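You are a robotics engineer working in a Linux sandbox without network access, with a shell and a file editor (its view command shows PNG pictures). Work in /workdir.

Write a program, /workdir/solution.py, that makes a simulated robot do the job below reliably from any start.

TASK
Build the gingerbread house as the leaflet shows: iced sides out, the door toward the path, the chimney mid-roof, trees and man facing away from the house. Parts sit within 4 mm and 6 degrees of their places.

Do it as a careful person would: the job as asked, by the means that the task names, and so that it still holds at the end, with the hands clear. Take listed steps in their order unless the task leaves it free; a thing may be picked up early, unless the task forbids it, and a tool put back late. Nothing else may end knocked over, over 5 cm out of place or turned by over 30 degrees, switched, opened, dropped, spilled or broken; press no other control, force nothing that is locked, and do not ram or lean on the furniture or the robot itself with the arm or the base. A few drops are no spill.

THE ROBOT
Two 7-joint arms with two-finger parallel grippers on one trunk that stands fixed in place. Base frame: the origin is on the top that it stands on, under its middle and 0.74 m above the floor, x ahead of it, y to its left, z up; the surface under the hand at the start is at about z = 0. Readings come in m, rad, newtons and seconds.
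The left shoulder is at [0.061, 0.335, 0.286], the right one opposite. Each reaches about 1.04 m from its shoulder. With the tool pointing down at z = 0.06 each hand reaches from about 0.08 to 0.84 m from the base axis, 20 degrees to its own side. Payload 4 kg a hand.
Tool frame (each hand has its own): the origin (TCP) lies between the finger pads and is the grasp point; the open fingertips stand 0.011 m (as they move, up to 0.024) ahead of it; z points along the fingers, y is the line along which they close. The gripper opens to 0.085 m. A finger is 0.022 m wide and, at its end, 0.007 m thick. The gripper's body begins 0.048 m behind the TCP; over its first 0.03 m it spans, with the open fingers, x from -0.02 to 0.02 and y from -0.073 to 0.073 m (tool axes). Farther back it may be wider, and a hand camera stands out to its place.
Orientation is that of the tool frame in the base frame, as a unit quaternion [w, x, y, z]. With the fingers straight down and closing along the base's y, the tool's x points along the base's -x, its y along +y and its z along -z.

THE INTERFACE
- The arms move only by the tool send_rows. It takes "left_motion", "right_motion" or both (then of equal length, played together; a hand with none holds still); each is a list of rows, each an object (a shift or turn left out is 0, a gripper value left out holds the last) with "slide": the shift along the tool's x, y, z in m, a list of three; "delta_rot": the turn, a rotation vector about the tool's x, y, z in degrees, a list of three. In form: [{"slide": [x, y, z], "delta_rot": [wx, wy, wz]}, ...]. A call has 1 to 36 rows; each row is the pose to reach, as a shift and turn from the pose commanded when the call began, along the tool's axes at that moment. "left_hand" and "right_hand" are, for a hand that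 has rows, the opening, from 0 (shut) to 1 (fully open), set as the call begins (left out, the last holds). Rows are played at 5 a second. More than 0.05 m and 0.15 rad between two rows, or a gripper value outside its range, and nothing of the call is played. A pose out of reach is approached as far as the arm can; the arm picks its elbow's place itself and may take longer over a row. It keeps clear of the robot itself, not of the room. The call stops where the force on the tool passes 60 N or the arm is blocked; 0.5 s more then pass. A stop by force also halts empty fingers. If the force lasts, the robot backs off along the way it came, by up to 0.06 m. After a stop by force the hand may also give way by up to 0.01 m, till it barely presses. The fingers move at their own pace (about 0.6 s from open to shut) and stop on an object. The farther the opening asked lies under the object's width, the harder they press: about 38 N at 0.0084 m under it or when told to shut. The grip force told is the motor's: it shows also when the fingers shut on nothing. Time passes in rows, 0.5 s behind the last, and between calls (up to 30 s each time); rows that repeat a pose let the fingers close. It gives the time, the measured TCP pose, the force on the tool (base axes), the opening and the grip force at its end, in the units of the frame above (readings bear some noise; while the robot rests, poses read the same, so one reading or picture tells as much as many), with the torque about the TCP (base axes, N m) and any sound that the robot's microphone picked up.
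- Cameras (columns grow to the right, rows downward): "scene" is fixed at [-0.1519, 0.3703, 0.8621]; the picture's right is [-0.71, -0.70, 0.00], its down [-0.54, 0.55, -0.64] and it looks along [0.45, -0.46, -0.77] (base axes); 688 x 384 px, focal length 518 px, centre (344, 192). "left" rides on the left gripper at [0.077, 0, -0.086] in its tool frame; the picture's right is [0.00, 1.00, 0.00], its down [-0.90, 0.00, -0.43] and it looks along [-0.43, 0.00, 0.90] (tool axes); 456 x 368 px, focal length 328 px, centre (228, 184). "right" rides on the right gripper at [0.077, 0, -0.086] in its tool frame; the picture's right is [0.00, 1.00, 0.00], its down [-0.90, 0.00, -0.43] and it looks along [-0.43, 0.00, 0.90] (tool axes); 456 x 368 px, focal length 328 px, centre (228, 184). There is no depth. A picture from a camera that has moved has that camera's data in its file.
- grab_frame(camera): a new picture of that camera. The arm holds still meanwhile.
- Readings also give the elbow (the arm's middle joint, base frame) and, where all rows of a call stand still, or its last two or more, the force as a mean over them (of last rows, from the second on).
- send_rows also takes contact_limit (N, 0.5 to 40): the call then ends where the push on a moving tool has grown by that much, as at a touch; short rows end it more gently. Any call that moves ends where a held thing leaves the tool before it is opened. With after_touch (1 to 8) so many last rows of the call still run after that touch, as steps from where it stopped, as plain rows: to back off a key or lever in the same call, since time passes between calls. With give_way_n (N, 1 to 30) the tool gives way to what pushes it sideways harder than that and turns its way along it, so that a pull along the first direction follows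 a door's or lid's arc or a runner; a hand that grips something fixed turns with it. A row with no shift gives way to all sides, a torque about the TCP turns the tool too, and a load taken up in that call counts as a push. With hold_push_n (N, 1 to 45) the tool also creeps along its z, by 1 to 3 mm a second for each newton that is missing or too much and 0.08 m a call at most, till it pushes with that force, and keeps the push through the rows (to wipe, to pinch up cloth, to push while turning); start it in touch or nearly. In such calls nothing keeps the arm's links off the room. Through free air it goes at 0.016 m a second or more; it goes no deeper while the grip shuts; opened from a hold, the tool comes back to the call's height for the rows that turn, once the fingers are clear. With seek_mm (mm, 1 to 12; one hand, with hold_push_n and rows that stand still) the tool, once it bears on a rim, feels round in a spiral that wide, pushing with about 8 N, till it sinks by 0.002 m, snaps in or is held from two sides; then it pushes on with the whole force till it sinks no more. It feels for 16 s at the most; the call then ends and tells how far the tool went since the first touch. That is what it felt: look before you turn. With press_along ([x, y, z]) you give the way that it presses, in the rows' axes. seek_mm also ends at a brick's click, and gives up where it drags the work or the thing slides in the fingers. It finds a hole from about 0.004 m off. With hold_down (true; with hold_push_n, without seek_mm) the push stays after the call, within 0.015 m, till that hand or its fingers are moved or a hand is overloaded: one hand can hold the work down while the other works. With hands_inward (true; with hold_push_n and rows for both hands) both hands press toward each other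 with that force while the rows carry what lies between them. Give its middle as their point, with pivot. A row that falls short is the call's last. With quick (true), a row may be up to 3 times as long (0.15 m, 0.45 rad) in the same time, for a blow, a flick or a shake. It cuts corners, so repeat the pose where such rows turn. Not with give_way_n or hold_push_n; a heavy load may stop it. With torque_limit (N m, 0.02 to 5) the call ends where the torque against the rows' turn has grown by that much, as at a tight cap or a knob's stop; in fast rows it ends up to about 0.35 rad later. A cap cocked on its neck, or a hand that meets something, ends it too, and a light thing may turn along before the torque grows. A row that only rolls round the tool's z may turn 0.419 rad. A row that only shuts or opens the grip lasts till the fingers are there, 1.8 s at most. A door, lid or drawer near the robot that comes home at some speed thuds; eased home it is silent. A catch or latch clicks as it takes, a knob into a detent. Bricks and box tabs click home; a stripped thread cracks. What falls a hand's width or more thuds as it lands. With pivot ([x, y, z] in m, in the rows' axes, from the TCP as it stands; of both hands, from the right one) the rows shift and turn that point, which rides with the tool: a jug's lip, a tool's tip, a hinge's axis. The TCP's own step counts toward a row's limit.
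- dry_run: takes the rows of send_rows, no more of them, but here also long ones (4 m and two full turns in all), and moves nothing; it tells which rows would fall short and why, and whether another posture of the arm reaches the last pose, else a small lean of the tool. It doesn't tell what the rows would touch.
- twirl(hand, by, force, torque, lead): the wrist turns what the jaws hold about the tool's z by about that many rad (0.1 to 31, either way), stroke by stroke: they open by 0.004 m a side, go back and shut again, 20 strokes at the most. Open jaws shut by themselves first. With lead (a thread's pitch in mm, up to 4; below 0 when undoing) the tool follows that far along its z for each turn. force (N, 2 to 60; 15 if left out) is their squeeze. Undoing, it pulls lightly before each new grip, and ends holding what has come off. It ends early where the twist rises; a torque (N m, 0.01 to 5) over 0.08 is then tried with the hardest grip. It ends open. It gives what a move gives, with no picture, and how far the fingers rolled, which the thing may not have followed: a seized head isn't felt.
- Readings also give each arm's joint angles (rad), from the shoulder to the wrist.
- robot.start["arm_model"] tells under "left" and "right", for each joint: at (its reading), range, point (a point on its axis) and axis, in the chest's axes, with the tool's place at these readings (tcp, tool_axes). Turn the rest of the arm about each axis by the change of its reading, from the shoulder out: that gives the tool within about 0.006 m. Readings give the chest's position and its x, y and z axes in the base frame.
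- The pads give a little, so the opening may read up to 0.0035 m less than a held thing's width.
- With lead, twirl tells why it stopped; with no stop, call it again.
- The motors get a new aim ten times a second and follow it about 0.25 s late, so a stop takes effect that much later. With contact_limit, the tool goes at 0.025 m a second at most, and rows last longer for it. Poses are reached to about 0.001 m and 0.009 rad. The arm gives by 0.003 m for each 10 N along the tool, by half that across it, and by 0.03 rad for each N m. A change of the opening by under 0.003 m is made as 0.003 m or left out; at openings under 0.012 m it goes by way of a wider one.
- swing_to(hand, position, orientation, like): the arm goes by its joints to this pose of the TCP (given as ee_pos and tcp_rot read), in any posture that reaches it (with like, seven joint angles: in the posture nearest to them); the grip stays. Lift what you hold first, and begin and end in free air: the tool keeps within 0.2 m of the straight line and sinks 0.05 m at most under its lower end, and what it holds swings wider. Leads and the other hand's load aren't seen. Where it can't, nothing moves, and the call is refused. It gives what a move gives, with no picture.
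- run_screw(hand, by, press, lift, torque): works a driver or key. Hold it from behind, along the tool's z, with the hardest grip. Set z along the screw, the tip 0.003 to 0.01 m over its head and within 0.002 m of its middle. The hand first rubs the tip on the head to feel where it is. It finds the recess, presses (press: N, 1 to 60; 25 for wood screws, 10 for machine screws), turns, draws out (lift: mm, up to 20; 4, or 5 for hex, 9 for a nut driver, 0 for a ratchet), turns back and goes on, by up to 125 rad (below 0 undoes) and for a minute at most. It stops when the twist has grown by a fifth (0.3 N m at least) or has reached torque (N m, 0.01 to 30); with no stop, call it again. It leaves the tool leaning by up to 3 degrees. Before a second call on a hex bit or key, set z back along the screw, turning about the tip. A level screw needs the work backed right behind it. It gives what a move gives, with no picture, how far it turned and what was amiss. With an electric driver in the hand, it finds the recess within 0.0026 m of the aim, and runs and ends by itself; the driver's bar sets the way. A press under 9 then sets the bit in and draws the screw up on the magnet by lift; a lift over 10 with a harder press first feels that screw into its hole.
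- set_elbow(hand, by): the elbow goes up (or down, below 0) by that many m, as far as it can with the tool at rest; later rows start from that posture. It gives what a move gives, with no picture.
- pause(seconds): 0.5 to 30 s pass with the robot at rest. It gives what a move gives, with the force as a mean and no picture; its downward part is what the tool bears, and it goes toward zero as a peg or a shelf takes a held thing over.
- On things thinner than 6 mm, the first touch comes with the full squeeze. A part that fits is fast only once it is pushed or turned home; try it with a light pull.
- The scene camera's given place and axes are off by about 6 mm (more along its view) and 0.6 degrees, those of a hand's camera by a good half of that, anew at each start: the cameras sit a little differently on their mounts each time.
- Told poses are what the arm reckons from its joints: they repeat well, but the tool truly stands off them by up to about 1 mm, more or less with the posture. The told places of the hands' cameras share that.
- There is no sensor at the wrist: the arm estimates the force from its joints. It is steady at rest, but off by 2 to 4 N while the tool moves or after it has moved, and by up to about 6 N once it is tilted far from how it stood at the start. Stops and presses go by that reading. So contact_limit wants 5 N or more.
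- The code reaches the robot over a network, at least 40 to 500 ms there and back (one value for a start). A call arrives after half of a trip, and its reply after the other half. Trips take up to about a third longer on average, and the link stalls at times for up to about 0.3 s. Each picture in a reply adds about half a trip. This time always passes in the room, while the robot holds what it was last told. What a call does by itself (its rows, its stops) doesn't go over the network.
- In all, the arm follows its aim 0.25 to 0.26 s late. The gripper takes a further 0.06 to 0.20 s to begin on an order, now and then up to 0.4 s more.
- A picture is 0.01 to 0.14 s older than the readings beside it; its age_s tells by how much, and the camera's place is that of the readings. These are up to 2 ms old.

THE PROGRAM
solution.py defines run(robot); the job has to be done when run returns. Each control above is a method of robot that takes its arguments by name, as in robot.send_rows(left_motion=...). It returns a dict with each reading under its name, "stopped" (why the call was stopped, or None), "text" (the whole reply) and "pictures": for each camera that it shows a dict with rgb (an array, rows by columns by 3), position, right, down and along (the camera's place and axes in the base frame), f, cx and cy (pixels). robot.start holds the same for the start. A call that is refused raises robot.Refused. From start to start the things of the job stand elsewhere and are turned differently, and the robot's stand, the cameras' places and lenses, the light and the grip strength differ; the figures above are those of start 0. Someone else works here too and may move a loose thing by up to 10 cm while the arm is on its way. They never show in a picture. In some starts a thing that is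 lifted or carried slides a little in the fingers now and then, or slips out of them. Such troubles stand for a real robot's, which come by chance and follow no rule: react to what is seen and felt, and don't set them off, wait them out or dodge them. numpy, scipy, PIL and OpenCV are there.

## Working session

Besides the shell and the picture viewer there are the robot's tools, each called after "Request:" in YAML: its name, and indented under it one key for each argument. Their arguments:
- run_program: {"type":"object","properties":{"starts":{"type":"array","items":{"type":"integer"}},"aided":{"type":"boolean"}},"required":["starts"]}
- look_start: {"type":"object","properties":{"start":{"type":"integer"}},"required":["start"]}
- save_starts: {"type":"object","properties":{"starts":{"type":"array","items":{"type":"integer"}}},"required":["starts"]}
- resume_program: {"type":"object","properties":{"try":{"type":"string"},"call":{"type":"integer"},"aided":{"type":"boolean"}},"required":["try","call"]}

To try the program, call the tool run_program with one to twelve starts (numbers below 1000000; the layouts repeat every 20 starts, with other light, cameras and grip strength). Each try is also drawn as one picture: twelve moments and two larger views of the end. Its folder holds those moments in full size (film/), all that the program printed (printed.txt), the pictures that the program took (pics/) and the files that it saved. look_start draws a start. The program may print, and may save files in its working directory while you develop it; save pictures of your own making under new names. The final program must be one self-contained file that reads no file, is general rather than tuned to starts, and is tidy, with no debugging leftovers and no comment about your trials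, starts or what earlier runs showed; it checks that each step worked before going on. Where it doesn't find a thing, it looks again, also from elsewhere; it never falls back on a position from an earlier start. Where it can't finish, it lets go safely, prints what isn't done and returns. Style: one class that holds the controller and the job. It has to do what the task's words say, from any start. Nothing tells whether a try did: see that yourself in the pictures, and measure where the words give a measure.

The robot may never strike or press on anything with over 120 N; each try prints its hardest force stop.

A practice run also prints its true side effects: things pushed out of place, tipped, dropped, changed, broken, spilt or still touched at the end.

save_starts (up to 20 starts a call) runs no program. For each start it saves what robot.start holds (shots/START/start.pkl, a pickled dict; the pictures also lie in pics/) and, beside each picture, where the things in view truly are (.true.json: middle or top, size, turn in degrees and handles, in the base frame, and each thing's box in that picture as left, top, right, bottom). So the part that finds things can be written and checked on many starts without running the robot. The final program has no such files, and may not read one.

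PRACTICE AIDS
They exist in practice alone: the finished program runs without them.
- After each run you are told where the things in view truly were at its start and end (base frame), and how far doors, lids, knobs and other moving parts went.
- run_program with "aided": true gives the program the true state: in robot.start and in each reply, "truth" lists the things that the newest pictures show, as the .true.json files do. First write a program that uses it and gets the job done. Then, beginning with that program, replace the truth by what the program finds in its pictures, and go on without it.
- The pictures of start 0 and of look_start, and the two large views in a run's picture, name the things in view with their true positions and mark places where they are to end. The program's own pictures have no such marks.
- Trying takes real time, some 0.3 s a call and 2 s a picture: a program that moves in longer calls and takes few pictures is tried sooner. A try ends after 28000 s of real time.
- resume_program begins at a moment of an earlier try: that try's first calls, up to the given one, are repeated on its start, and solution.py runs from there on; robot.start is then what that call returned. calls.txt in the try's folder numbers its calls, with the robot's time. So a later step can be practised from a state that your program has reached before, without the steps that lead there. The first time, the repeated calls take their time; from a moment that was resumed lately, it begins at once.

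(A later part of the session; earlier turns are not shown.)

```bash
cd /workdir && cat src/c_render.py src/d_vision.py
```

```text
# ---------------------------------------------------------------- drawing what a camera should see


def project(view, points):
    """Pixels of points that are given in the camera's axes."""
    return points[..., :2] / np.maximum(points[..., 2:], 1.0) * view.focal + view.centre


def blank(size):
    """A drawing holds, for each pixel, the inverse depth and a value: mostly the colour."""
    return SimpleNamespace(near=np.zeros(size, np.float32), value=np.full(size, UNKNOWN, np.int16))


def copied(drawing):
    return SimpleNamespace(near=drawing.near.copy(), value=drawing.value.copy())


def cut_at_lens(corners):
    kept = []
    for a, b in zip(corners, np.roll(corners, -1, axis=0)):
        if a[2] >= 10:
            kept.append(a)
        if (a[2] >= 10) != (b[2] >= 10):
            kept.append(a + (b - a) * (10 - a[2]) / (b[2] - a[2]))
    return np.array(kept)


def draw(drawing, view, shape, pose, values=None):
    """Adds the shape at that pose to the drawing, behind what is nearer."""
    seen = inv(view.pose) @ pose
    points, normals = moved(seen, shape.corners), shape.normals @ seen[:3, :3].T
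    first = shape.first[:-1]
    reach = (normals * points[first]).sum(axis=1)
    height, width = drawing.near.shape
    for i in np.flatnonzero((reach < -0.01) & (np.maximum.reduceat(points[:, 2], first) > 10)):
        corners = points[first[i]:shape.first[i + 1]]
        if corners[:, 2].min() < 10:
            corners = cut_at_lens(corners)
        pixels = project(view, corners)
        x0, y0 = np.maximum(pixels.min(axis=0), 0).astype(int)
        x1, y1 = np.minimum(pixels.max(axis=0) + 2, (width, height)).astype(int)
        if x0 >= x1 or y0 >= y1:
            continue
        inside = np.zeros((y1 - y0, x1 - x0), np.uint8)
        cv2.fillPoly(inside, [np.round((pixels - (x0, y0)) * 16).astype(np.int32)], 1, shift=4)
        a, b, c = normals[i] / reach[i] / (view.focal, view.focal, 1)
        near = a * (np.arange(x0, x1) - view.centre[0]) + b * (np.arange(y0, y1) - view.centre[1])[:, None] + c
        near = near.clip(1 / corners[:, 2].max(), 1 / corners[:, 2].min())
        front = (inside > 0) & (near > drawing.near[y0:y1, x0:x1])
        drawing.near[y0:y1, x0:x1][front] = near[front]
        drawing.value[y0:y1, x0:x1][front] = (shape.colours if values is None else values)[i]
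    return drawing


def with_skin(shape, spacing):
    """The shape with points spread over its surface, each with its normal, colour and area."""
    far, half = 1e4, int(np.abs(shape.corners - shape.middle).max() / spacing) + 2
    points, owners = [], []
    for side in (turn(), turn(x=180), turn(x=90), turn(x=-90), turn(y=90), turn(y=-90)):
        view = SimpleNamespace(pose=shift(*shape.middle) @ side @ shift(z=-far), focal=far / spacing,
                               centre=np.array([half, half]))
        drawing = draw(blank((2 * half, 2 * half)), view, shape, np.eye(4), np.arange(len(shape.faces)))
        rows, columns = np.nonzero(drawing.near)
        rays = np.c_[(np.c_[columns, rows] - half) / view.focal, np.ones(len(rows))]
        points.append(moved(view.pose, rays / drawing.near[rows, columns, None]))
        owners.append(drawing.value[rows, columns])
    owners = np.concatenate(owners)
    shape.skin = np.concatenate(points).clip(shape.corners.min(axis=0), shape.corners.max(axis=0))
    shape.skin_normals, shape.skin_colours = shape.normals[owners], shape.colours[owners]
    shape.skin_areas = spacing ** 2 / np.abs(shape.skin_normals).sum(axis=1)
    shape.cloud = np.r_[shape.edge_points, shape.skin[::5]]
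    return shape


@lru_cache
def shape_of(kind):
    faces = {"wall": wall_faces, "door gable": lambda: gable_faces(True), "window gable": lambda: gable_faces(False),
             "roof": roof_faces, "chimney": chimney_faces, "tree": tree_faces, "man": man_faces,
             "cake": cake_faces, "board": board_faces, "table": table_faces}[kind]()
    return with_skin(make_shape(faces), {"cake": 2.5, "board": 3.5, "table": 20}.get(kind, 1.5))


@lru_cache
def hand_shape(opening):
    solids = hand_solids(opening)
    shape = make_shape([face for solid in solids for face in solid])
    shape.solids = np.cumsum([0] + [len(solid) for solid in solids[:-1]])
    shape.cloud = np.r_[np.unique(shape.corners, axis=0), shape.edge_points[::3]]
    return shape

# ---------------------------------------------------------------- fitting shapes to pictures

# For each colour: log(red / green) and log(green / blue) against white, and their spread.
TINTS = np.array([(.44, .44, .12), (0, 0, .08), (.95, .07, .22), (-.5, .5, .25), (.2, .9, .2),
                  (.3, -.05, .11), (.19, .3, .08), (-.14, -.05, .06)], np.float32)


def white_of(rgb):
    pixels = rgb.reshape(-1, 3)
    darkest = pixels.min(axis=1)
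    return np.median(pixels[darkest >= np.percentile(darkest, 90)], axis=0)


def colour_shares(balanced):
    """How much each pixel looks like each colour: one plane for each."""
    red, green, blue = np.log(cv2.GaussianBlur(balanced, (0, 0), 0.7) + 0.04).transpose(2, 0, 1)
    u, v, spread = TINTS.T[..., None, None]
    shares = (1 + ((red - green - u) ** 2 + (green - blue - v) ** 2) / spread ** 2) ** -3
    shares /= shares.sum(axis=0)
    dark = ((-1.0 - red) / 0.3).clip(0, 1) * shares[WHITE]
    shares[WHITE] -= dark
    return np.concatenate([shares, [dark, 0 * dark]])


def lookup(plane, pixels, *first):
    """What the plane holds at these pixels, or at its border for those outside."""
    columns = np.rint(pixels[..., 0]).astype(int).clip(0, plane.shape[-1] - 1)
    rows = np.rint(pixels[..., 1]).astype(int).clip(0, plane.shape[-2] - 1)
    return plane[(*first, rows, columns)]


def in_picture(view, pixels, margin=0):
    return (np.abs(pixels - view.centre) < view.centre - margin).all(axis=-1)


def match_edges(view, backdrop, shape, pose, reach):
    """Looks up to reach pixels to both sides of the shape's visible edges for the picture's edges."""
    drawing = draw(copied(backdrop), view, shape, pose)
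    seen = inv(view.pose) @ pose
    points = moved(seen, shape.edge_points)
    pixels = project(view, points)
    facing = np.einsum("nkj,nj->nk", shape.edge_normals @ seen[:3, :3].T, points) < 0
    bend = (shape.edge_normals[:, 0] * shape.edge_normals[:, 1]).sum(axis=1)
    crease = facing.all(axis=1) & (bend < 0.7)
    outline = (facing[:, 0] != facing[:, 1]) | (facing.all(axis=1) & (bend > 0.9999))
    way = project(view, points + shape.edge_ways @ seen[:3, :3].T) - pixels
    across = way[:, ::-1] * (1, -1) / (norm(way, axis=1, keepdims=True) + 1e-9)
    gap = across * np.where(crease, 2.5, 1.5)[:, None]
    before, after = lookup(drawing.value, pixels - gap), lookup(drawing.value, pixels + gap)
    farthest = lookup(cv2.erode(drawing.near, np.ones((3, 3))), pixels)
    hand = lookup(cv2.dilate(np.uint8(drawing.value == BLACK), np.ones((5, 5))), pixels)
    use = ((outline | (crease & (before == after))) & (farthest * (points[:, 2] - 1.5) < 1) & (hand == 0)
           & (points[:, 2] > 20) & in_picture(view, pixels, 4))
    if not use.any():
        return None
    pixels, across, before, after = pixels[use], across[use], before[use, None], after[use, None]
    steps = np.arange(-reach - 2, reach + 3)
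    line = (pixels[:, None] + across[:, None] * steps[:, None]).astype(np.float32)
    rgb = cv2.remap(view.rgb, line, None, cv2.INTER_LINEAR, borderMode=cv2.BORDER_REPLICATE)
    contrast = norm(rgb[:, 2:] - rgb[:, :-2], axis=2)
    own = lookup(view.shares, line, before)
    lead = own - lookup(view.shares, line, after)
    change = ((lead[:, :-4] + lead[:, 1:-3] - lead[:, 3:-1] - lead[:, 4:]) / 2).clip(0, 1)
    shading = 0.3 * np.minimum(own[:, :-4], own[:, 4:]) * (np.abs(steps[2:-2]) < 4)
    best = (np.maximum(change, shading) * contrast[:, 1:-1] / (1 + (steps[2:-2] / reach) ** 2)).argmax(axis=1)
    rows = np.arange(len(best))
    low, peak, high = (contrast[rows, best + i] for i in range(3))
    fraction = ((high - low) / (2 * np.maximum(2 * peak - low - high, 1e-4))).clip(-1, 1)
    return SimpleNamespace(points=shape.edge_points[use], across=across, alike=(before == after)[:, 0],
                           found=pixels + across * (best - reach + fraction)[:, None],
                           good=np.where(change[rows, best] > 0.4, 1, 0.4 * (shading[rows, best] > 0.12)) * (peak > 0.04),
                           weight=np.minimum(norm(way[use], axis=1) * shape.edge_lengths[use], 4) / 4)


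def edge_misses(view, match, pose):
    """By how many pixels the edges miss, and how that changes with the pose, the camera's pose and the thickness."""
    seen = inv(view.pose) @ pose
    points = moved(seen, match.points)
    misses = ((match.found - project(view, points)) * match.across).sum(axis=1)
    slope = np.c_[match.across, -(match.across * points[:, :2]).sum(axis=1) / points[:, 2]] * view.focal / points[:, 2:]
    own = slope @ seen[:3, :3]
    return misses, np.c_[own, np.radians(np.cross(match.points, own)), -slope, -np.radians(np.cross(points, slope)),
                         own[:, 1] * match.points[:, 1]]


def fit(views, backdrops, shape, pose, spread, reaches=(8, 5, 3, 2), mount_spread=(1e-4,) * 6, squeeze=(0.0, 1e-4)):
    """Moves the shape till its edges lie on the pictures' edges.

    spread is how far the six numbers of the pose may be off, and mount_spread the same for the camera on
    its mount. squeeze is the shape's change of size along its y, and its spread. In the result, support
    is the share of the outline that the pictures bear out, and length how much of it they show.
    """
    start, mount, squash, cameras = pose, np.zeros(6), squeeze[0], [view.pose for view in views]
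    views = [altered(view) for view in views]
    stiffness = np.r_[spread, mount_spread, squeeze[1]] ** -2.0
    support = length = 0.0
    for reach in reaches:
        pairs = [(view, match_edges(view, backdrop, shape, pose * (1, 1 + squash, 1, 1), reach))
                 for view, backdrop in zip(views, backdrops)]
        pairs = [pair for pair in pairs if pair[1]]
        if not pairs:
            break
        good, alike, weight = (np.concatenate([vars(match)[name] for _, match in pairs])
                               for name in ("good", "alike", "weight"))
        for tolerance in (reach, reach / 2, reach / 3):
            misses, slopes = map(np.concatenate, zip(*(edge_misses(view, match, pose * (1, 1 + squash, 1, 1))
                                                       for view, match in pairs)))
            trusted = slopes.T * good * weight / (1 + (misses / tolerance) ** 2) ** 2 / max(tolerance, 1.5) ** 2
            step = np.linalg.solve(trusted @ slopes + np.diag(stiffness),
                                   trusted @ misses - stiffness * np.r_[offset(start, pose), mount, squash - squeeze[0]])
            pose, mount, squash = pose @ nudge(step[:6]), mount + step[6:12], squash + step[12]
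            for view, camera in zip(views, cameras):
                view.pose = camera @ nudge(mount)
        length = weight[~alike].sum()
        borne = good * weight * (np.abs(misses) < 1.5)
        support = borne[~alike].sum() / (length + 1)
        support += 0.5 * (borne[alike].sum() - 0.2 * weight[alike].sum()) / (weight.sum() + 1)
    return SimpleNamespace(pose=pose, mount=nudge(mount), squash=squash, support=support, length=length)


# ---------------------------------------------------------------- finding things anywhere

# What a spot of a thing's colour (row) scores on a pixel of each colour (column).
SCORES = np.array([[1, -1, -.3, -.3, -.3, -1, -.2, -1, -.1], [-.3, .5, -.3, -.3, 0, -.5, .3, -1, 0],
                   [-1.5, -1, 3, -1, -1, 0, -1, -1, 0], [-1, -1, -1, 1.5, -.5, -1, -.3, -.7, 0],
                   [-1.5, -.5, -1, -1, 3, -1, 1, -1, 0], [-1, -1, 0, -1, -1, 5, -1, -1, 0],
                   [0, -1, -1, -1, 0, -1, 1, -1, 0], [0, -1, 0, 0, 0, -1, -.5, 1, 0]], np.float32)
LYING = [turn(x=90), turn(x=-90)]
RESTING = {"roof": [turn(x=-90), turn(x=-90), turn(x=68), turn(x=110)], "cake": [turn()], "board": [turn()],
           "chimney": [turn(), turn(), turn(x=180), turn(y=90), turn(y=-90)] + LYING}
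BOARDS = ("cake", "board")


def score_planes(view, backdrop=None):
    """For each colour of a thing, what it scores where.

    A part's colours give nothing where the backdrop explains them, and little beyond the table, where there is wood.
    """
    planes = np.tensordot(SCORES, view.shares[:UNKNOWN], 1)
    if backdrop:
        baked = [BROWN, RED, GREEN, YELLOW]
        explained = cv2.dilate(np.uint8(np.isin(backdrop.value, baked)), np.ones((3, 3)))
        planes[baked] = np.minimum(planes[baked], np.where(explained, 0, np.where(backdrop.value == UNKNOWN, 0.3, 3)))
    return planes


def agreement(views, backdrops, planes, shape, poses, count=2000):
    """For each pose: how many mm^2 of the shape the pictures' colours speak for, and how many they show."""
    spots, areas = [], []
    for colour in np.unique(shape.skin_colours):
        those = np.flatnonzero(shape.skin_colours == colour)
        wanted = min(int(count * (0.1 + len(those) / len(shape.skin))), len(those))
        some = those[np.int_((np.arange(wanted) + np.arange(wanted) * 0.618 % 1) * len(those) / wanted)]
        spots.append(some)
        areas.append(shape.skin_areas[some] * len(those) / len(some))
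    spots, areas = np.concatenate(spots), np.concatenate(areas)
    skin, normals, colours = shape.skin[spots], shape.skin_normals[spots], shape.skin_colours[spots]
    gain, shown = np.zeros(len(poses)), np.zeros(len(poses))
    for view, backdrop, plane in zip(views, backdrops, planes):
        seen = inv(view.pose) @ poses
        points = skin @ seen[:, :3, :3].transpose(0, 2, 1) + seen[:, None, :3, 3]
        eye = -np.einsum("nij,ni->nj", seen[:, :3, :3], seen[:, :3, 3])
        facing = ((eye @ normals.T - (skin * normals).sum(axis=1)) / norm(eye - shape.middle, axis=1)[:, None]).clip(0)
        pixels = project(view, points)
        clear = in_picture(view, pixels) & (lookup(backdrop.near, pixels) * (points[..., 2] - 3) < 1)
        weight = areas * facing * clear * (points[..., 2] > 20)
        gain += (weight * lookup(plane, pixels, colours)).sum(axis=1)
        shown += weight.sum(axis=1)
    return gain, shown


def likely_spots(views, backdrops, planes, grid, colour):
    """The points of the grid that have that colour, unexplained, in the pictures that show them."""
    votes = np.zeros(len(grid))
    for view, backdrop, plane in zip(views, backdrops, planes):
        points = moved(inv(view.pose), grid)
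        pixels = project(view, points)
        shown = in_picture(view, pixels) & (lookup(backdrop.near, pixels) * points[:, 2] < 1) & (points[:, 2] > 20)
        fresh = lookup(cv2.blur(np.float32(plane[colour] > 0.4), (7, 7)), pixels) > 0.25
        empty = lookup(cv2.dilate(plane[colour], np.ones((7, 7))), pixels) < -0.5
        votes += shown * (fresh - 2.0 * empty)
    return grid[votes >= min(2, len(views))]


def seek(views, backdrops, planes, kind, colour, spots, ground, rng):
    """Rough poses of that kind of thing with that colour at the spots, the best first.

    Many random poses are rated and the best of them bettered step by step. ground gives the height under points.
    """
    if not len(spots):
        return []
    shape, count, level = shape_of(kind), 4000, kind in BOARDS
    feet = shape.corners[np.unique((shape.corners @ rng.normal(size=(3, 200))).argmax(axis=0))]

    def rated(rotations, middles, resting, samples):
        poses = np.tile(np.eye(4), (len(middles), 1, 1))
        poses[:, :3, :3], poses[:, :3, 3] = rotations, middles - rotations @ shape.middle
        under = feet @ rotations.transpose(0, 2, 1) + poses[:, None, :3, 3]
        sunk = (ground(under) - under[..., 2]).max(axis=1)
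        poses[:, 2, 3] += np.where(resting, sunk, np.maximum(sunk - 2, 0))
        return poses, agreement(views, backdrops, planes, shape, poses, samples)[0]

    usual = np.array(RESTING.get(kind, [turn(), turn()] + LYING))[:, :3, :3]
    rotations = (Rotation.from_rotvec(np.outer(rng.uniform(0, 2 * np.pi, count), (0, 0, 1))).as_matrix()
                 @ usual[rng.integers(len(usual), size=count)])
    resting = level | (rng.random(count) < 0.7)
    rotations = np.where(resting[:, None, None], rotations, Rotation.from_quat(rng.normal(size=(count, 4))).as_matrix())
    arms = shape.middle - rng.choice(shape.skin[shape.skin_colours == colour], count)
    poses, gains = rated(rotations, rng.choice(spots, count) + np.einsum("nij,nj->ni", rotations, arms), resting, 130)
    swing = 70 / max(norm(feet - shape.middle, axis=1).max(), 45)
    for size, kept, samples in np.geomspace((14, 150, 130), (1.2, 12, 450), 14):
        kept, brood = int(kept), 800 // int(kept)
        parents = np.repeat(poses[np.argsort(-gains)[:kept]], brood, axis=0)
        steps = rng.normal(size=(len(parents), 6)) * size * rng.uniform(0.3, 1, (len(parents), 1))
        steps[level | (rng.random(len(steps)) < 0.5), 2:5] = steps[::brood] = 0
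        turned = Rotation.from_rotvec(swing * steps[:, 3:], degrees=True).as_matrix() @ parents[:, :3, :3]
        middles = parents[:, :3, :3] @ shape.middle + parents[:, :3, 3] + steps[:, :3]
        children, marks = rated(turned, middles, level, samples)
        best = marks.reshape(kept, brood).argmax(axis=1) + np.arange(kept) * brood
        poses, gains = children[best], marks[best]
    distinct = []
    for pose in poses[np.argsort(-gains)]:
        if all(norm(offset(pose, other)) > 12 for other in distinct):
            distinct.append(pose)
    return distinct[:4]


def look_alikes(kind, pose):
    """The pose and those in which the thing fills much the same room."""
    middle = shape_of(kind).middle * (0, 0, 1)
    turns = [turn(), turn(z=180)]
    if kind in ("wall", "roof", "man"):
        turns += [turn(x=180), turn(y=180)]
    if kind == "chimney":
        turns = [flip @ spin for flip in (turn(), turn(x=180)) for spin in (turn(), turn(z=90))]
    if kind == "cake":
        turns += [turn(z=90), turn(z=-90)]
    return [pose @ shift(*middle) @ change @ shift(*-middle) for change in turns]


def rated_fit(views, backdrops, planes, kind, guess, spread, reaches=(8, 5, 3, 2)):
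    """A fit, with the share of its colours that the pictures bear out and its merit among rival fits."""
    found = fit(views, backdrops, shape_of(kind), guess, spread, reaches)
    gain, shown = (x[0] for x in agreement(views, backdrops, planes, shape_of(kind), found.pose[None]))
    found.kind, found.share, found.merit = kind, gain / (shown + 1), gain * (0.3 + found.support) if gain > 0 else gain
    found.sure = found.support > 0.55 and found.share > (0.1 if found.support > 0.8 else 0.2) and found.length > 12
    return found


def best_fit(views, backdrops, planes, kind, guesses):
    """Fits the thing from each guess and then as its look-alikes, and keeps what the pictures bear out best."""
    spread = (10, 10, 1, 0.1, 0.1, 5) if kind in BOARDS else (6, 6, 6, 8, 8, 8)
    for reaches in ((12, 8, 5, 3), (5, 3, 2)):
        best = max((rated_fit(views, backdrops, planes, kind, guess, spread, reaches) for guess in guesses),
                   key=lambda found: found.merit)
        guesses = look_alikes(kind, best.pose)
    return best


# ---------------------------------------------------------------- measuring a part in the hand

PADS = shift(z=12)


def slipped(slips):
    """For rows of x, z and tilt: how a plate has moved between the pads, in the tool frame."""
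    poses = np.tile(np.eye(4), (len(slips), 1, 1))
    poses[:, :3, :3] = Rotation.from_rotvec(slips[:, 2:] * (0, 1, 0), degrees=True).as_matrix()
    poses[:, [0, 2], 3] = slips[:, :2]
    return PADS @ poses @ inv(PADS)


def read_rim(view, backdrop):
    """A plate in the fingers is seen edge on. For each row of the picture along that line: how much it
    looks like gingerbread, how much like a corner, and how wide the rim is where that shows clearly."""
    ends = project(view, moved(inv(view.pose) @ view.tool, [(0, 0, -10), (40, 0, 60)]))
    rows = np.arange(len(view.rgb))
    line = np.c_[np.polyval(np.polyfit(ends[:, 1], ends[:, 0], 1), rows), rows]
    brown = np.where(view.rgb[..., 0] < 0.17, 0, score_planes(view, backdrop)[BROWN])
    band = cv2.remap(view.rgb, np.float32(line[:, None] + np.arange(-80, 81)[:, None] * (0.25, 0)), None, cv2.INTER_CUBIC)
    warming = gaussian_filter(band @ (1, 1, -2), (1.5, 3), order=(0, 1))
    left, right = warming[:, :70], -warming[:, 90:]
    grey = np.sqrt(band[:, 60:101].mean(axis=(1, 2)).clip(0) + 0.02)
    sharp = np.abs(gaussian_filter(grey, 1, order=1)) - np.abs(gaussian_filter(grey, 4, order=1))
    peaks = np.flatnonzero((sharp[1:-1] > sharp[2:]) & (sharp[1:-1] >= sharp[:-2])) + 1
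    low, peak, high = sharp[peaks - 1], sharp[peaks], sharp[peaks + 1]
    places = peaks + (high - low) / (2 * (2 * peak - low - high))
    strengths = 3.5 * np.tanh((peak / (1.5 * np.median(np.abs(sharp)) + 1e-6) - 1.5) / 3.5)
    return SimpleNamespace(brown=lookup(cv2.blur(brown, (5, 1)), line),
                           corner=(strengths - (rows[:-1, None] + 0.5 - places) ** 2 / 4).max(axis=1, initial=-0.7),
                           width=(right.argmax(axis=1) + 90 - left.argmax(axis=1)) / 4,
                           clear=np.minimum(left.max(axis=1), right.max(axis=1)) > 0.004)


def draw_rim(view, kind, holds):
    """For each pose of a plate in the tool frame and each row: its rim's pixels per mm, and where it has a corner."""
    outline = shape_of(kind).faces[0][0] * (1, 0, 1)
    sides = np.roll(outline, -1, axis=0) - outline
    sides /= norm(sides, axis=1, keepdims=True)
    seen = inv(view.pose) @ view.tool @ holds
    points = outline @ seen[:, :3, :3].transpose(0, 2, 1) + seen[:, None, :3, 3]
    ends, scales = np.float32(project(view, points)[..., 1:]), np.float32(view.focal / points[..., 2:])
    rows = np.arange(len(view.rgb), dtype=np.float32)
    scale, side = np.zeros((len(holds), len(rows)), np.float32), np.full((len(holds), len(rows)), -1)
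    for i in range(len(outline)):
        share = (rows - ends[:, i - 1]) / (ends[:, i] - ends[:, i - 1] + 1e-6)
        this = (scales[:, i - 1] + share * (scales[:, i] - scales[:, i - 1])) * (np.abs(share - 0.5) <= 0.5)
        side[this > scale] = i - 1
        scale = np.maximum(scale, this)
    corner = ((sides @ sides.T)[side[:, 1:], side[:, :-1]] < 0.92) | (np.abs(np.diff(scale)) > 0.03 * scale[:, 1:])
    corner[:, 1:] &= ~corner[:, :-1]
    return scale, corner


def rim_scores(view, rim, kind, holds, thickness):
    scale, corner = draw_rim(view, kind, holds)
    as_wide = np.exp(-0.5 * (rim.width - thickness * scale) ** 2) - 0.2
    return corner @ rim.corner + ((scale > 0) * (0.15 * rim.brown + 0.12 * as_wide * rim.clear)).sum(axis=1)


def note_rim(view, backdrop, kind, hold):
    """How a plate that has just been gripped appears: slips are later measured against this."""
    rim, scale = read_rim(view, backdrop), draw_rim(view, kind, hold[None])[0][0]
    seen = rim.clear & (scale > 0)
    thickness = np.median(np.r_[rim.width[seen] / scale[seen], 5.8]).clip(5.2, 6.5)
    slips = np.mgrid[-3:3:19j, -2:2:9j, -2:2:9j].reshape(3, -1).T
    holds = slipped(slips) @ hold
    scores = rim_scores(view, rim, kind, holds, thickness) - ((slips / (1.5, 1.5, 1)) ** 2).sum(axis=1) / 2
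    return SimpleNamespace(hold=holds[scores.argmax()], thickness=thickness, slip=np.zeros(3))


def find_slip(view, backdrop, kind, noted, pressed):
    """How far the plate has slipped since it was noted.

    Most likely it sits as it did. Else it has slid, rather downward than sideways; it tilts only when pressed on something.
    """
    slips = noted.slip * (0, 0, 1) + np.mgrid[-14:14:57j, -8:29:38j, -1:1:3j].reshape(3, -1).T
    if pressed:
        slips = np.r_[slips, noted.slip + np.mgrid[-2:2:9j, -12:1:14j, -9:9:19j].reshape(3, -1).T]
    rests = np.array([noted.slip, (0, 0, 0)])
    x, z, tilt = np.moveaxis(slips - rests[:, None], 2, 0)
    down_x, _, down_z = -view.tool[2, :3]
    slid = 4 + np.hypot(x, z) / 15 + np.minimum(3 * (x * down_z - z * down_x) ** 2 + 9 * (x * down_x + z * down_z < 0), 4.5)
    pushed = np.where(pressed & (z <= 0), 3 + np.abs(x) + np.abs(z) / 5 + np.abs(tilt) / 3, np.inf)
    costs = np.r_[3 * x ** 2 + 2 * z ** 2 + 5 * tilt ** 2, slid + 5 * tilt ** 2, pushed[:1]]
    scores = rim_scores(view, read_rim(view, backdrop), kind, slipped(slips) @ noted.hold, noted.thickness)
    case, best = np.unravel_index((scores - costs).argmax(), costs.shape)
    return rests[case] if case < 2 else slips[best]


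def likely_holds(view, backdrop, kind, grasp):
    """The likeliest poses in the tool frame of a part that may have slid or turned far between the pads."""
    slips = (product((-6, 0, 6), (0, 6), range(-24, 25, 8), range(-48, 49, 6)) if grasp.hold == "knob" else
             product(range(-12, 13, 4), range(-4, 17, 4), range(-40, 41, 5) if grasp.hold == "edge" else [0], [0]))
    holds = np.array([shift(x, 0, z) @ PADS @ turn(y=tilt) @ turn(z=roll) @ inv(grasp.pose @ PADS) for x, z, tilt, roll in slips])
    gains = agreement([view], [backdrop], [score_planes(view, backdrop)], shape_of(kind), view.tool @ holds, 600)[0]
    return holds[np.argsort(-gains)[:7]]


def fit_held(view, backdrop, kind, holds, spread, squeeze):
    """The best fit from these poses in the tool frame. spread counts at the pads, which squash the part."""
    fits = []
    for hold in holds:
        at_pads = make_shape(placed(inv(PADS) @ hold, shape_of(kind).faces))
        fits.append(fit([view], [backdrop], at_pads, view.tool @ PADS, spread, squeeze=squeeze))
        fits[-1].pose = fits[-1].pose @ inv(PADS) @ hold
    return max(fits, key=lambda found: found.support)
```

```bash
cd /workdir && cat dev/wrap.py && cat build.sh && cat dev/ex15.py && cat dev/ed.py && cat dev/why.py && ls runs 2>/dev/null | tail -5; ls
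```

```text
# ================================================================ DEV ONLY
import pickle as _pk, sys as _sys, time as _tm, traceback as _tb
np.set_printoptions(precision=1, suppress=True, linewidth=220)
_D = SimpleNamespace(t=0, truth=None, looks=[], calls=0, b=None, out=None)
def _p(*a): print('[%6.1f c%d cpu%d]' % (_D.t, _D.calls, _tm.process_time()), *a, file=_D.out, flush=True)
class _Spy:
    def __init__(s, r): s.r = r; s.start = r.start; s.Refused = r.Refused
    def __getattr__(s, n):
        f = getattr(s.r, n)
        def g(**k):
            _D.calls += 1
            r = f(**k)
            _D.t = r.get('t', _D.t)
            if r.get('truth'): _D.truth = r['truth']
            if r.get('stopped'): _p('   STOP', r['stopped'][:110], [r[h + '_wrist_force'] for h in ('left', 'right') if h + '_motion' in k])
            _D.text = r.get('text')
            if n not in ('grab_frame', 'dry_run'):
                extra = [l for l in r['text'].split('\n') if not l.startswith(('left', 'right', 'chest', 't:', 'stopped'))]
                if extra: _p('   TEXT', extra)
            return r
        return g
def _true(kind, pose):
    if not _D.truth or pose is None: return ''
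    name = {'cake': 'cake board', 'board': 'parts board'}.get(kind, 'gingerbread ' + kind)
    mid = shape_of(kind).middle * (1, kind == 'roof', kind not in BOARDS); c = moved(pose, mid)
    ts = [t for t in _D.truth if t['name'] == name]
    if not ts: return 'no truth'
    t = min(ts, key=lambda t: norm(np.array(t['centre']) * 1000 - c))
    yaw = np.degrees(np.arctan2(pose[1, 0], pose[0, 0]))
    return 'ERR %s yaw %.1f/%s tilt %s' % (c - np.array(t['centre']) * 1000, yaw, t.get('yaw'), t.get('tilt'))
def _six(P): return None if P is None else offset(np.eye(4), P)
def _after(name, show):
    f = getattr(HouseBuilder, name)
    def g(s, *a, **k):
        r = f(s, *a, **k); show(s, r, *a); return r
    setattr(HouseBuilder, name, g)
def _before(name, show):
    f = getattr(HouseBuilder, name)
    def g(s, *a, **k):
        show(s, *a); return f(s, *a, **k)
    setattr(HouseBuilder, name, g)
def _look(s, v, hand):
    _D.looks.append(dict(call=_D.calls, cam=hand.name, pose=v.pose.copy(), tool=v.tool, tint=hand.tint, mount=hand.mount, truth=_D.truth, t=_D.t, by=_sys._getframe(2).f_code.co_name,
                         hands=[(h.opening, h.pose) for h in s.hands], things=s.things(), grasp=vars(hand.grasp) if hasattr(hand, 'grasp') else None,
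                         load=hand.load.part.kind if hand.load else None))
_after('look', _look)
_fit0 = fit
def fit(*a, **k):
    _D.fit = _fit0(*a, **k); return _D.fit
_fit_held0 = fit_held
def fit_held(*a):
    f = _fit_held0(*a); _D.sups.append(f.support); return f
_D.sups = []
_measure0 = HouseBuilder.measure_load
def _measure(s, hand, view, pressed=False):
    _D.sups = []; load = hand.load
    try: _measure0(s, hand, view, pressed)
    finally: _p('   held L%d' % (len(_D.looks) - 1), load.part.kind, offset(np.eye(4), load.pose @ hand.grasp.pose), load.rim.slip if load.rim else '', 'sup', *['%.2f' % x for x in _D.sups], 'w %.1f' % hand.opening, _true(load.part.kind, view.tool @ load.pose))
HouseBuilder.measure_load = _measure
_after('close_up', lambda s, r, hand, part: _p('   close', part.kind, _six(part.pose), _true(part.kind, part.pose)))
_after('in_reach', lambda s, r, hand, poses: r or _p('   NOT IN REACH', _D.text))
_after('find_board', lambda s, r, v, kind, *a: _p('find', kind, _six(r), 'sup %.2f' % _D.fit.support, _true(kind, r)))
_after('calibrate', lambda s, r, hand, v: _p('calibrate', hand.name, r, 'sup %.2f' % _D.fit.support, _six(hand.mount), _true('cake', s.cake)))
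def _track(s, views, step, *a):
    old = s.cake
    try: return _track0(s, views, step, *a)
    finally: _p('   cake', offset(old, s.cake), 'sup %.2f len %d' % (_D.fit.support, _D.fit.length), _true('cake', s.cake))
_track0 = HouseBuilder.track_cake; HouseBuilder.track_cake = _track
_after('refit', lambda s, f, part, v, sp: _p('   refit L%d' % (len(_D.looks) - 1), part.kind, offset(part.pose, f.pose), 'sup %.2f share %.2f len %d' % (f.support, f.share, f.length), _true(part.kind, f.pose)))
def _stock(s, r, v):
    for part in s.parts: _p('  part', part.kind, _six(part.pose), _true(part.kind, part.pose))
    _p('done', [int(bool(x.part)) for x in s.steps])
_after('take_stock', _stock)
_after('plan', lambda s, r, step: _p('PLAN', step.kind, _six(r.part.pose), r.hand.name, 'grasp', _six(r.grasp.pose), 'w', r.grasp.width, 'cost %.2f' % r.cost, 'two' if r.two_hands else '', '' if r.push is None else 'PUSH %s' % r.push[:3, 3]) if r else _p('PLAN none', step.kind))
_after('set_fingers', lambda s, r, hand, o: hand.squeeze > .5 and o > 0 and _p('   fingers', hand.name, 'ask %.1f w %.1f F %.1f' % (o, hand.opening, hand.squeeze)))
_after('miss', lambda s, r, step, pose: _sys._getframe(2).f_code.co_name in ('seat', 'check') and _p('   miss', _sys._getframe(2).f_code.co_name, '%.2f' % r, offset(s.cake @ step.poses[0] @ shift(*shape_of(step.kind).middle), pose @ shift(*shape_of(step.kind).middle))))
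_before('put_back', lambda s, hand: _p('PUT BACK', hand.name))
_before('hand_over', lambda s, hand, step: _p('HAND OVER', hand.name))
_before('survey', lambda s: _p('SURVEY'))
def _print(*a): _p('>>>', *a); _sys.__stdout__.write(' '.join(map(str, a)) + '\n')
_bp = print
def print(*a, **k):
    if k: _bp(*a, **k)
    else: _p('>>>', *a); _bp(*a)
SETBACKS = 3
def _prelude(b): pass
def run(robot):
    _D.out = open('log.txt', 'w')
    b = _D.b = HouseBuilder(_Spy(robot))
    try:
        _prelude(b); b.build()
    except Exception:
        _p(_tb.format_exc()); raise
    finally:
        _pk.dump(_D.looks, open('looks.pkl', 'wb')); _p('END')
#!/bin/sh
# build.sh [dev [extra]]
cd /workdir
python - "$@" <<'P'
import glob,sys
s='\n\n'.join(open(f).read().rstrip('\n')+'\n' for f in sorted(glob.glob('src/*.py')))
if len(sys.argv)>1: s+=open('dev/wrap.py').read()+''.join(open(f).read() for f in sys.argv[2:])
open('solution.py','w').write(s)
P
python -m py_compile solution.py

SETBACKS = 8
def _prelude(b):
    _D.rng = np.random.default_rng(int(abs(b.hands[0].pose[0, 3]) * 100))
    _D.drops = [int(_D.rng.integers(0, 2)), int(_D.rng.integers(2, 4)), int(_D.rng.integers(4, 7)), int(_D.rng.integers(7, 10))]
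    _D.drops = [int(x) for x in _D.rng.choice(_D.drops, 3, replace=False)]
    _p('DROPS', _D.drops)
_pick0 = HouseBuilder.pick
def _pick(s, hand, part):
    index = sum(bool(x.part) for x in s.steps); r = _D.rng
    if index not in _D.drops: return _pick0(s, hand, part)
    _D.drops.remove(index)
    s.grip(hand, part); grasp = hand.grasp
    s.move(hand, shift(z=r.uniform(15, 60)) @ hand.pose, 6)
    if r.random() < 0.5:
        s.move(hand, shift(z=max(s.lifts(s.bulk(hand), [hand.pose])[0], 10)) @ hand.pose, 25)
        to = hand.pose.copy(); to[:2, 3] += r.uniform(0.1, 0.5) * (s.cake - hand.pose)[:2, 3]
        s.move(hand, to @ turn(z=r.uniform(-40, 40)))
    s.move(hand, hand.pose @ turn(x=r.uniform(-8, 8)))
    _p('INDUCED DROP', part.kind, _six(part.pose))
    load, hand.load = hand.load, None
    s.set_fingers(hand, grasp.opening + 10); hand.load = load
    raise s.dropped(hand)
HouseBuilder.pick = _pick
def sub(path, old, new, count=1):
    s=open(path).read(); assert old in s,(path,old); open(path,'w').write(s.replace(old,new,count))
def cut(path, start, end, new):
    s=open(path).read(); a=s.index(start); b=s.index(end,a) if end else len(s); open(path,'w').write(s[:a]+new+s[b:])
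A,B,C,D,E,F=['/workdir/src/'+n+'.py' for n in 'a_geometry b_shapes c_render d_vision e_arms f_job'.split()]
from dev.rp import *
np.set_printoptions(precision=1,suppress=True,linewidth=200)
def why(b,kind,lim=-1):
    step=next(s for s in b.steps if s.kind==kind and not s.part)
    for part in b.free_parts(step):
        print(kind,six(part.pose)); cloud=b.obstacles([part]); seen=set()
        for g in grasps_on(part):
            tool=part.pose@g.pose; key=(tuple(g.pose[:3,3].round()),tuple(g.pose[:3,2].round(2)),g.opening)
            if tool[2,2]>-0.4: continue
            c=moved(tool,hand_shape(round(g.width)).corners); fl=(c[:,2]-b.floor(c)).min()
            gaps=[hand_gap(p,g.opening,cloud) for p in (tool,tool@shift(z=-25),tool@shift(z=-70),shift(z=20)@tool)]+[hand_gap(tool,g.width,cloud)]
            if min(gaps)>lim and fl>lim and key not in seen:
                seen.add(key); eff=[round(float(b.effort(h,g,tool,cloud)),1) for h in b.hands]
                print('  ',g.hold,six(g.pose),'w',g.width,g.opening,'floor %.1f'%fl,'gaps',np.round(gaps,1),'eff',eff, [round(float(b.meeting(h,g,g.pose,part,step)[0]),1) for h,e in zip(b.hands,eff) if e<99])
021_start101
022_start105
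023_start106
024_start107
fake
__pycache__
build.sh
dev
lg
pics
py
runs
shots
solution.py
src
start0
view
```

```bash
cd /workdir && W=220 ./lg 023_start106 'did not get' 6 | head -40; ls runs/023_start106 | head; tail -c 600 runs/023_start106/calls.txt
```

```text
[533.2 c69] done [1, 1, 1, 0, 0, 0, 0, 0, 0, 0]
[533.2 c69] PLAN window gable [378.1 107.7 27.8 68. -69.6 -57.8] right grasp [-49. 15.2 33.8 90. 0. 0.] w 67.6 cost 14.54 two 
[562.5 c76] refit L25 window gable [0.5 0.4 -0.2 0.2 -0.2 -0.8] sup 0.93 share 0.94 len 131 ERR [0.9 -1.2 -0.4] yaw -83.9/-84.0 tilt 92
[562.5 c76] refit L25 window gable [0.5 -0.1 -0.4 0. 0.5 0.] sup 0.86 share 0.93 len 132 ERR [1.4 -2.1 -1.1] yaw -83.2/-84.0 tilt 92
[562.5 c76] close window gable [378.4 107.3 28.3 68.6 -69.5 -58.5] ERR [0.9 -1.2 -0.4] yaw -83.9/-84.0 tilt 92
[568.9 c78] fingers right ask 64.8 w 67.1 F 8.1
[570.7 c79] >>> Looking again: the right hand did not get where it was sent.
calls.txt
film
film.png
log.txt
looks.pkl
pics
printed.txt
solution.py
4 s send_rows
440 1083.7 s grab_frame
441 1089.0 s send_rows
442 1091.8 s send_rows
443 1092.2 s grab_frame
444 1096.1 s send_rows
445 1096.5 s grab_frame
446 1100.0 s send_rows
447 1100.4 s grab_frame
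448 1103.6 s send_rows
449 1104.0 s grab_frame
450 1107.3 s send_rows
451 1112.0 s send_rows
452 1112.3 s grab_frame
453 1116.6 s send_rows
454 1116.9 s grab_frame
455 1122.2 s send_rows
456 1124.8 s send_rows
457 1125.1 s grab_frame
458 1128.3 s send_rows
459 1128.6 s grab_frame
460 1132.3 s send_rows
461 1132.6 s grab_frame
462 1135.8 s send_rows
463 1136.1 s grab_frame
464 1154.3 s send_rows
```

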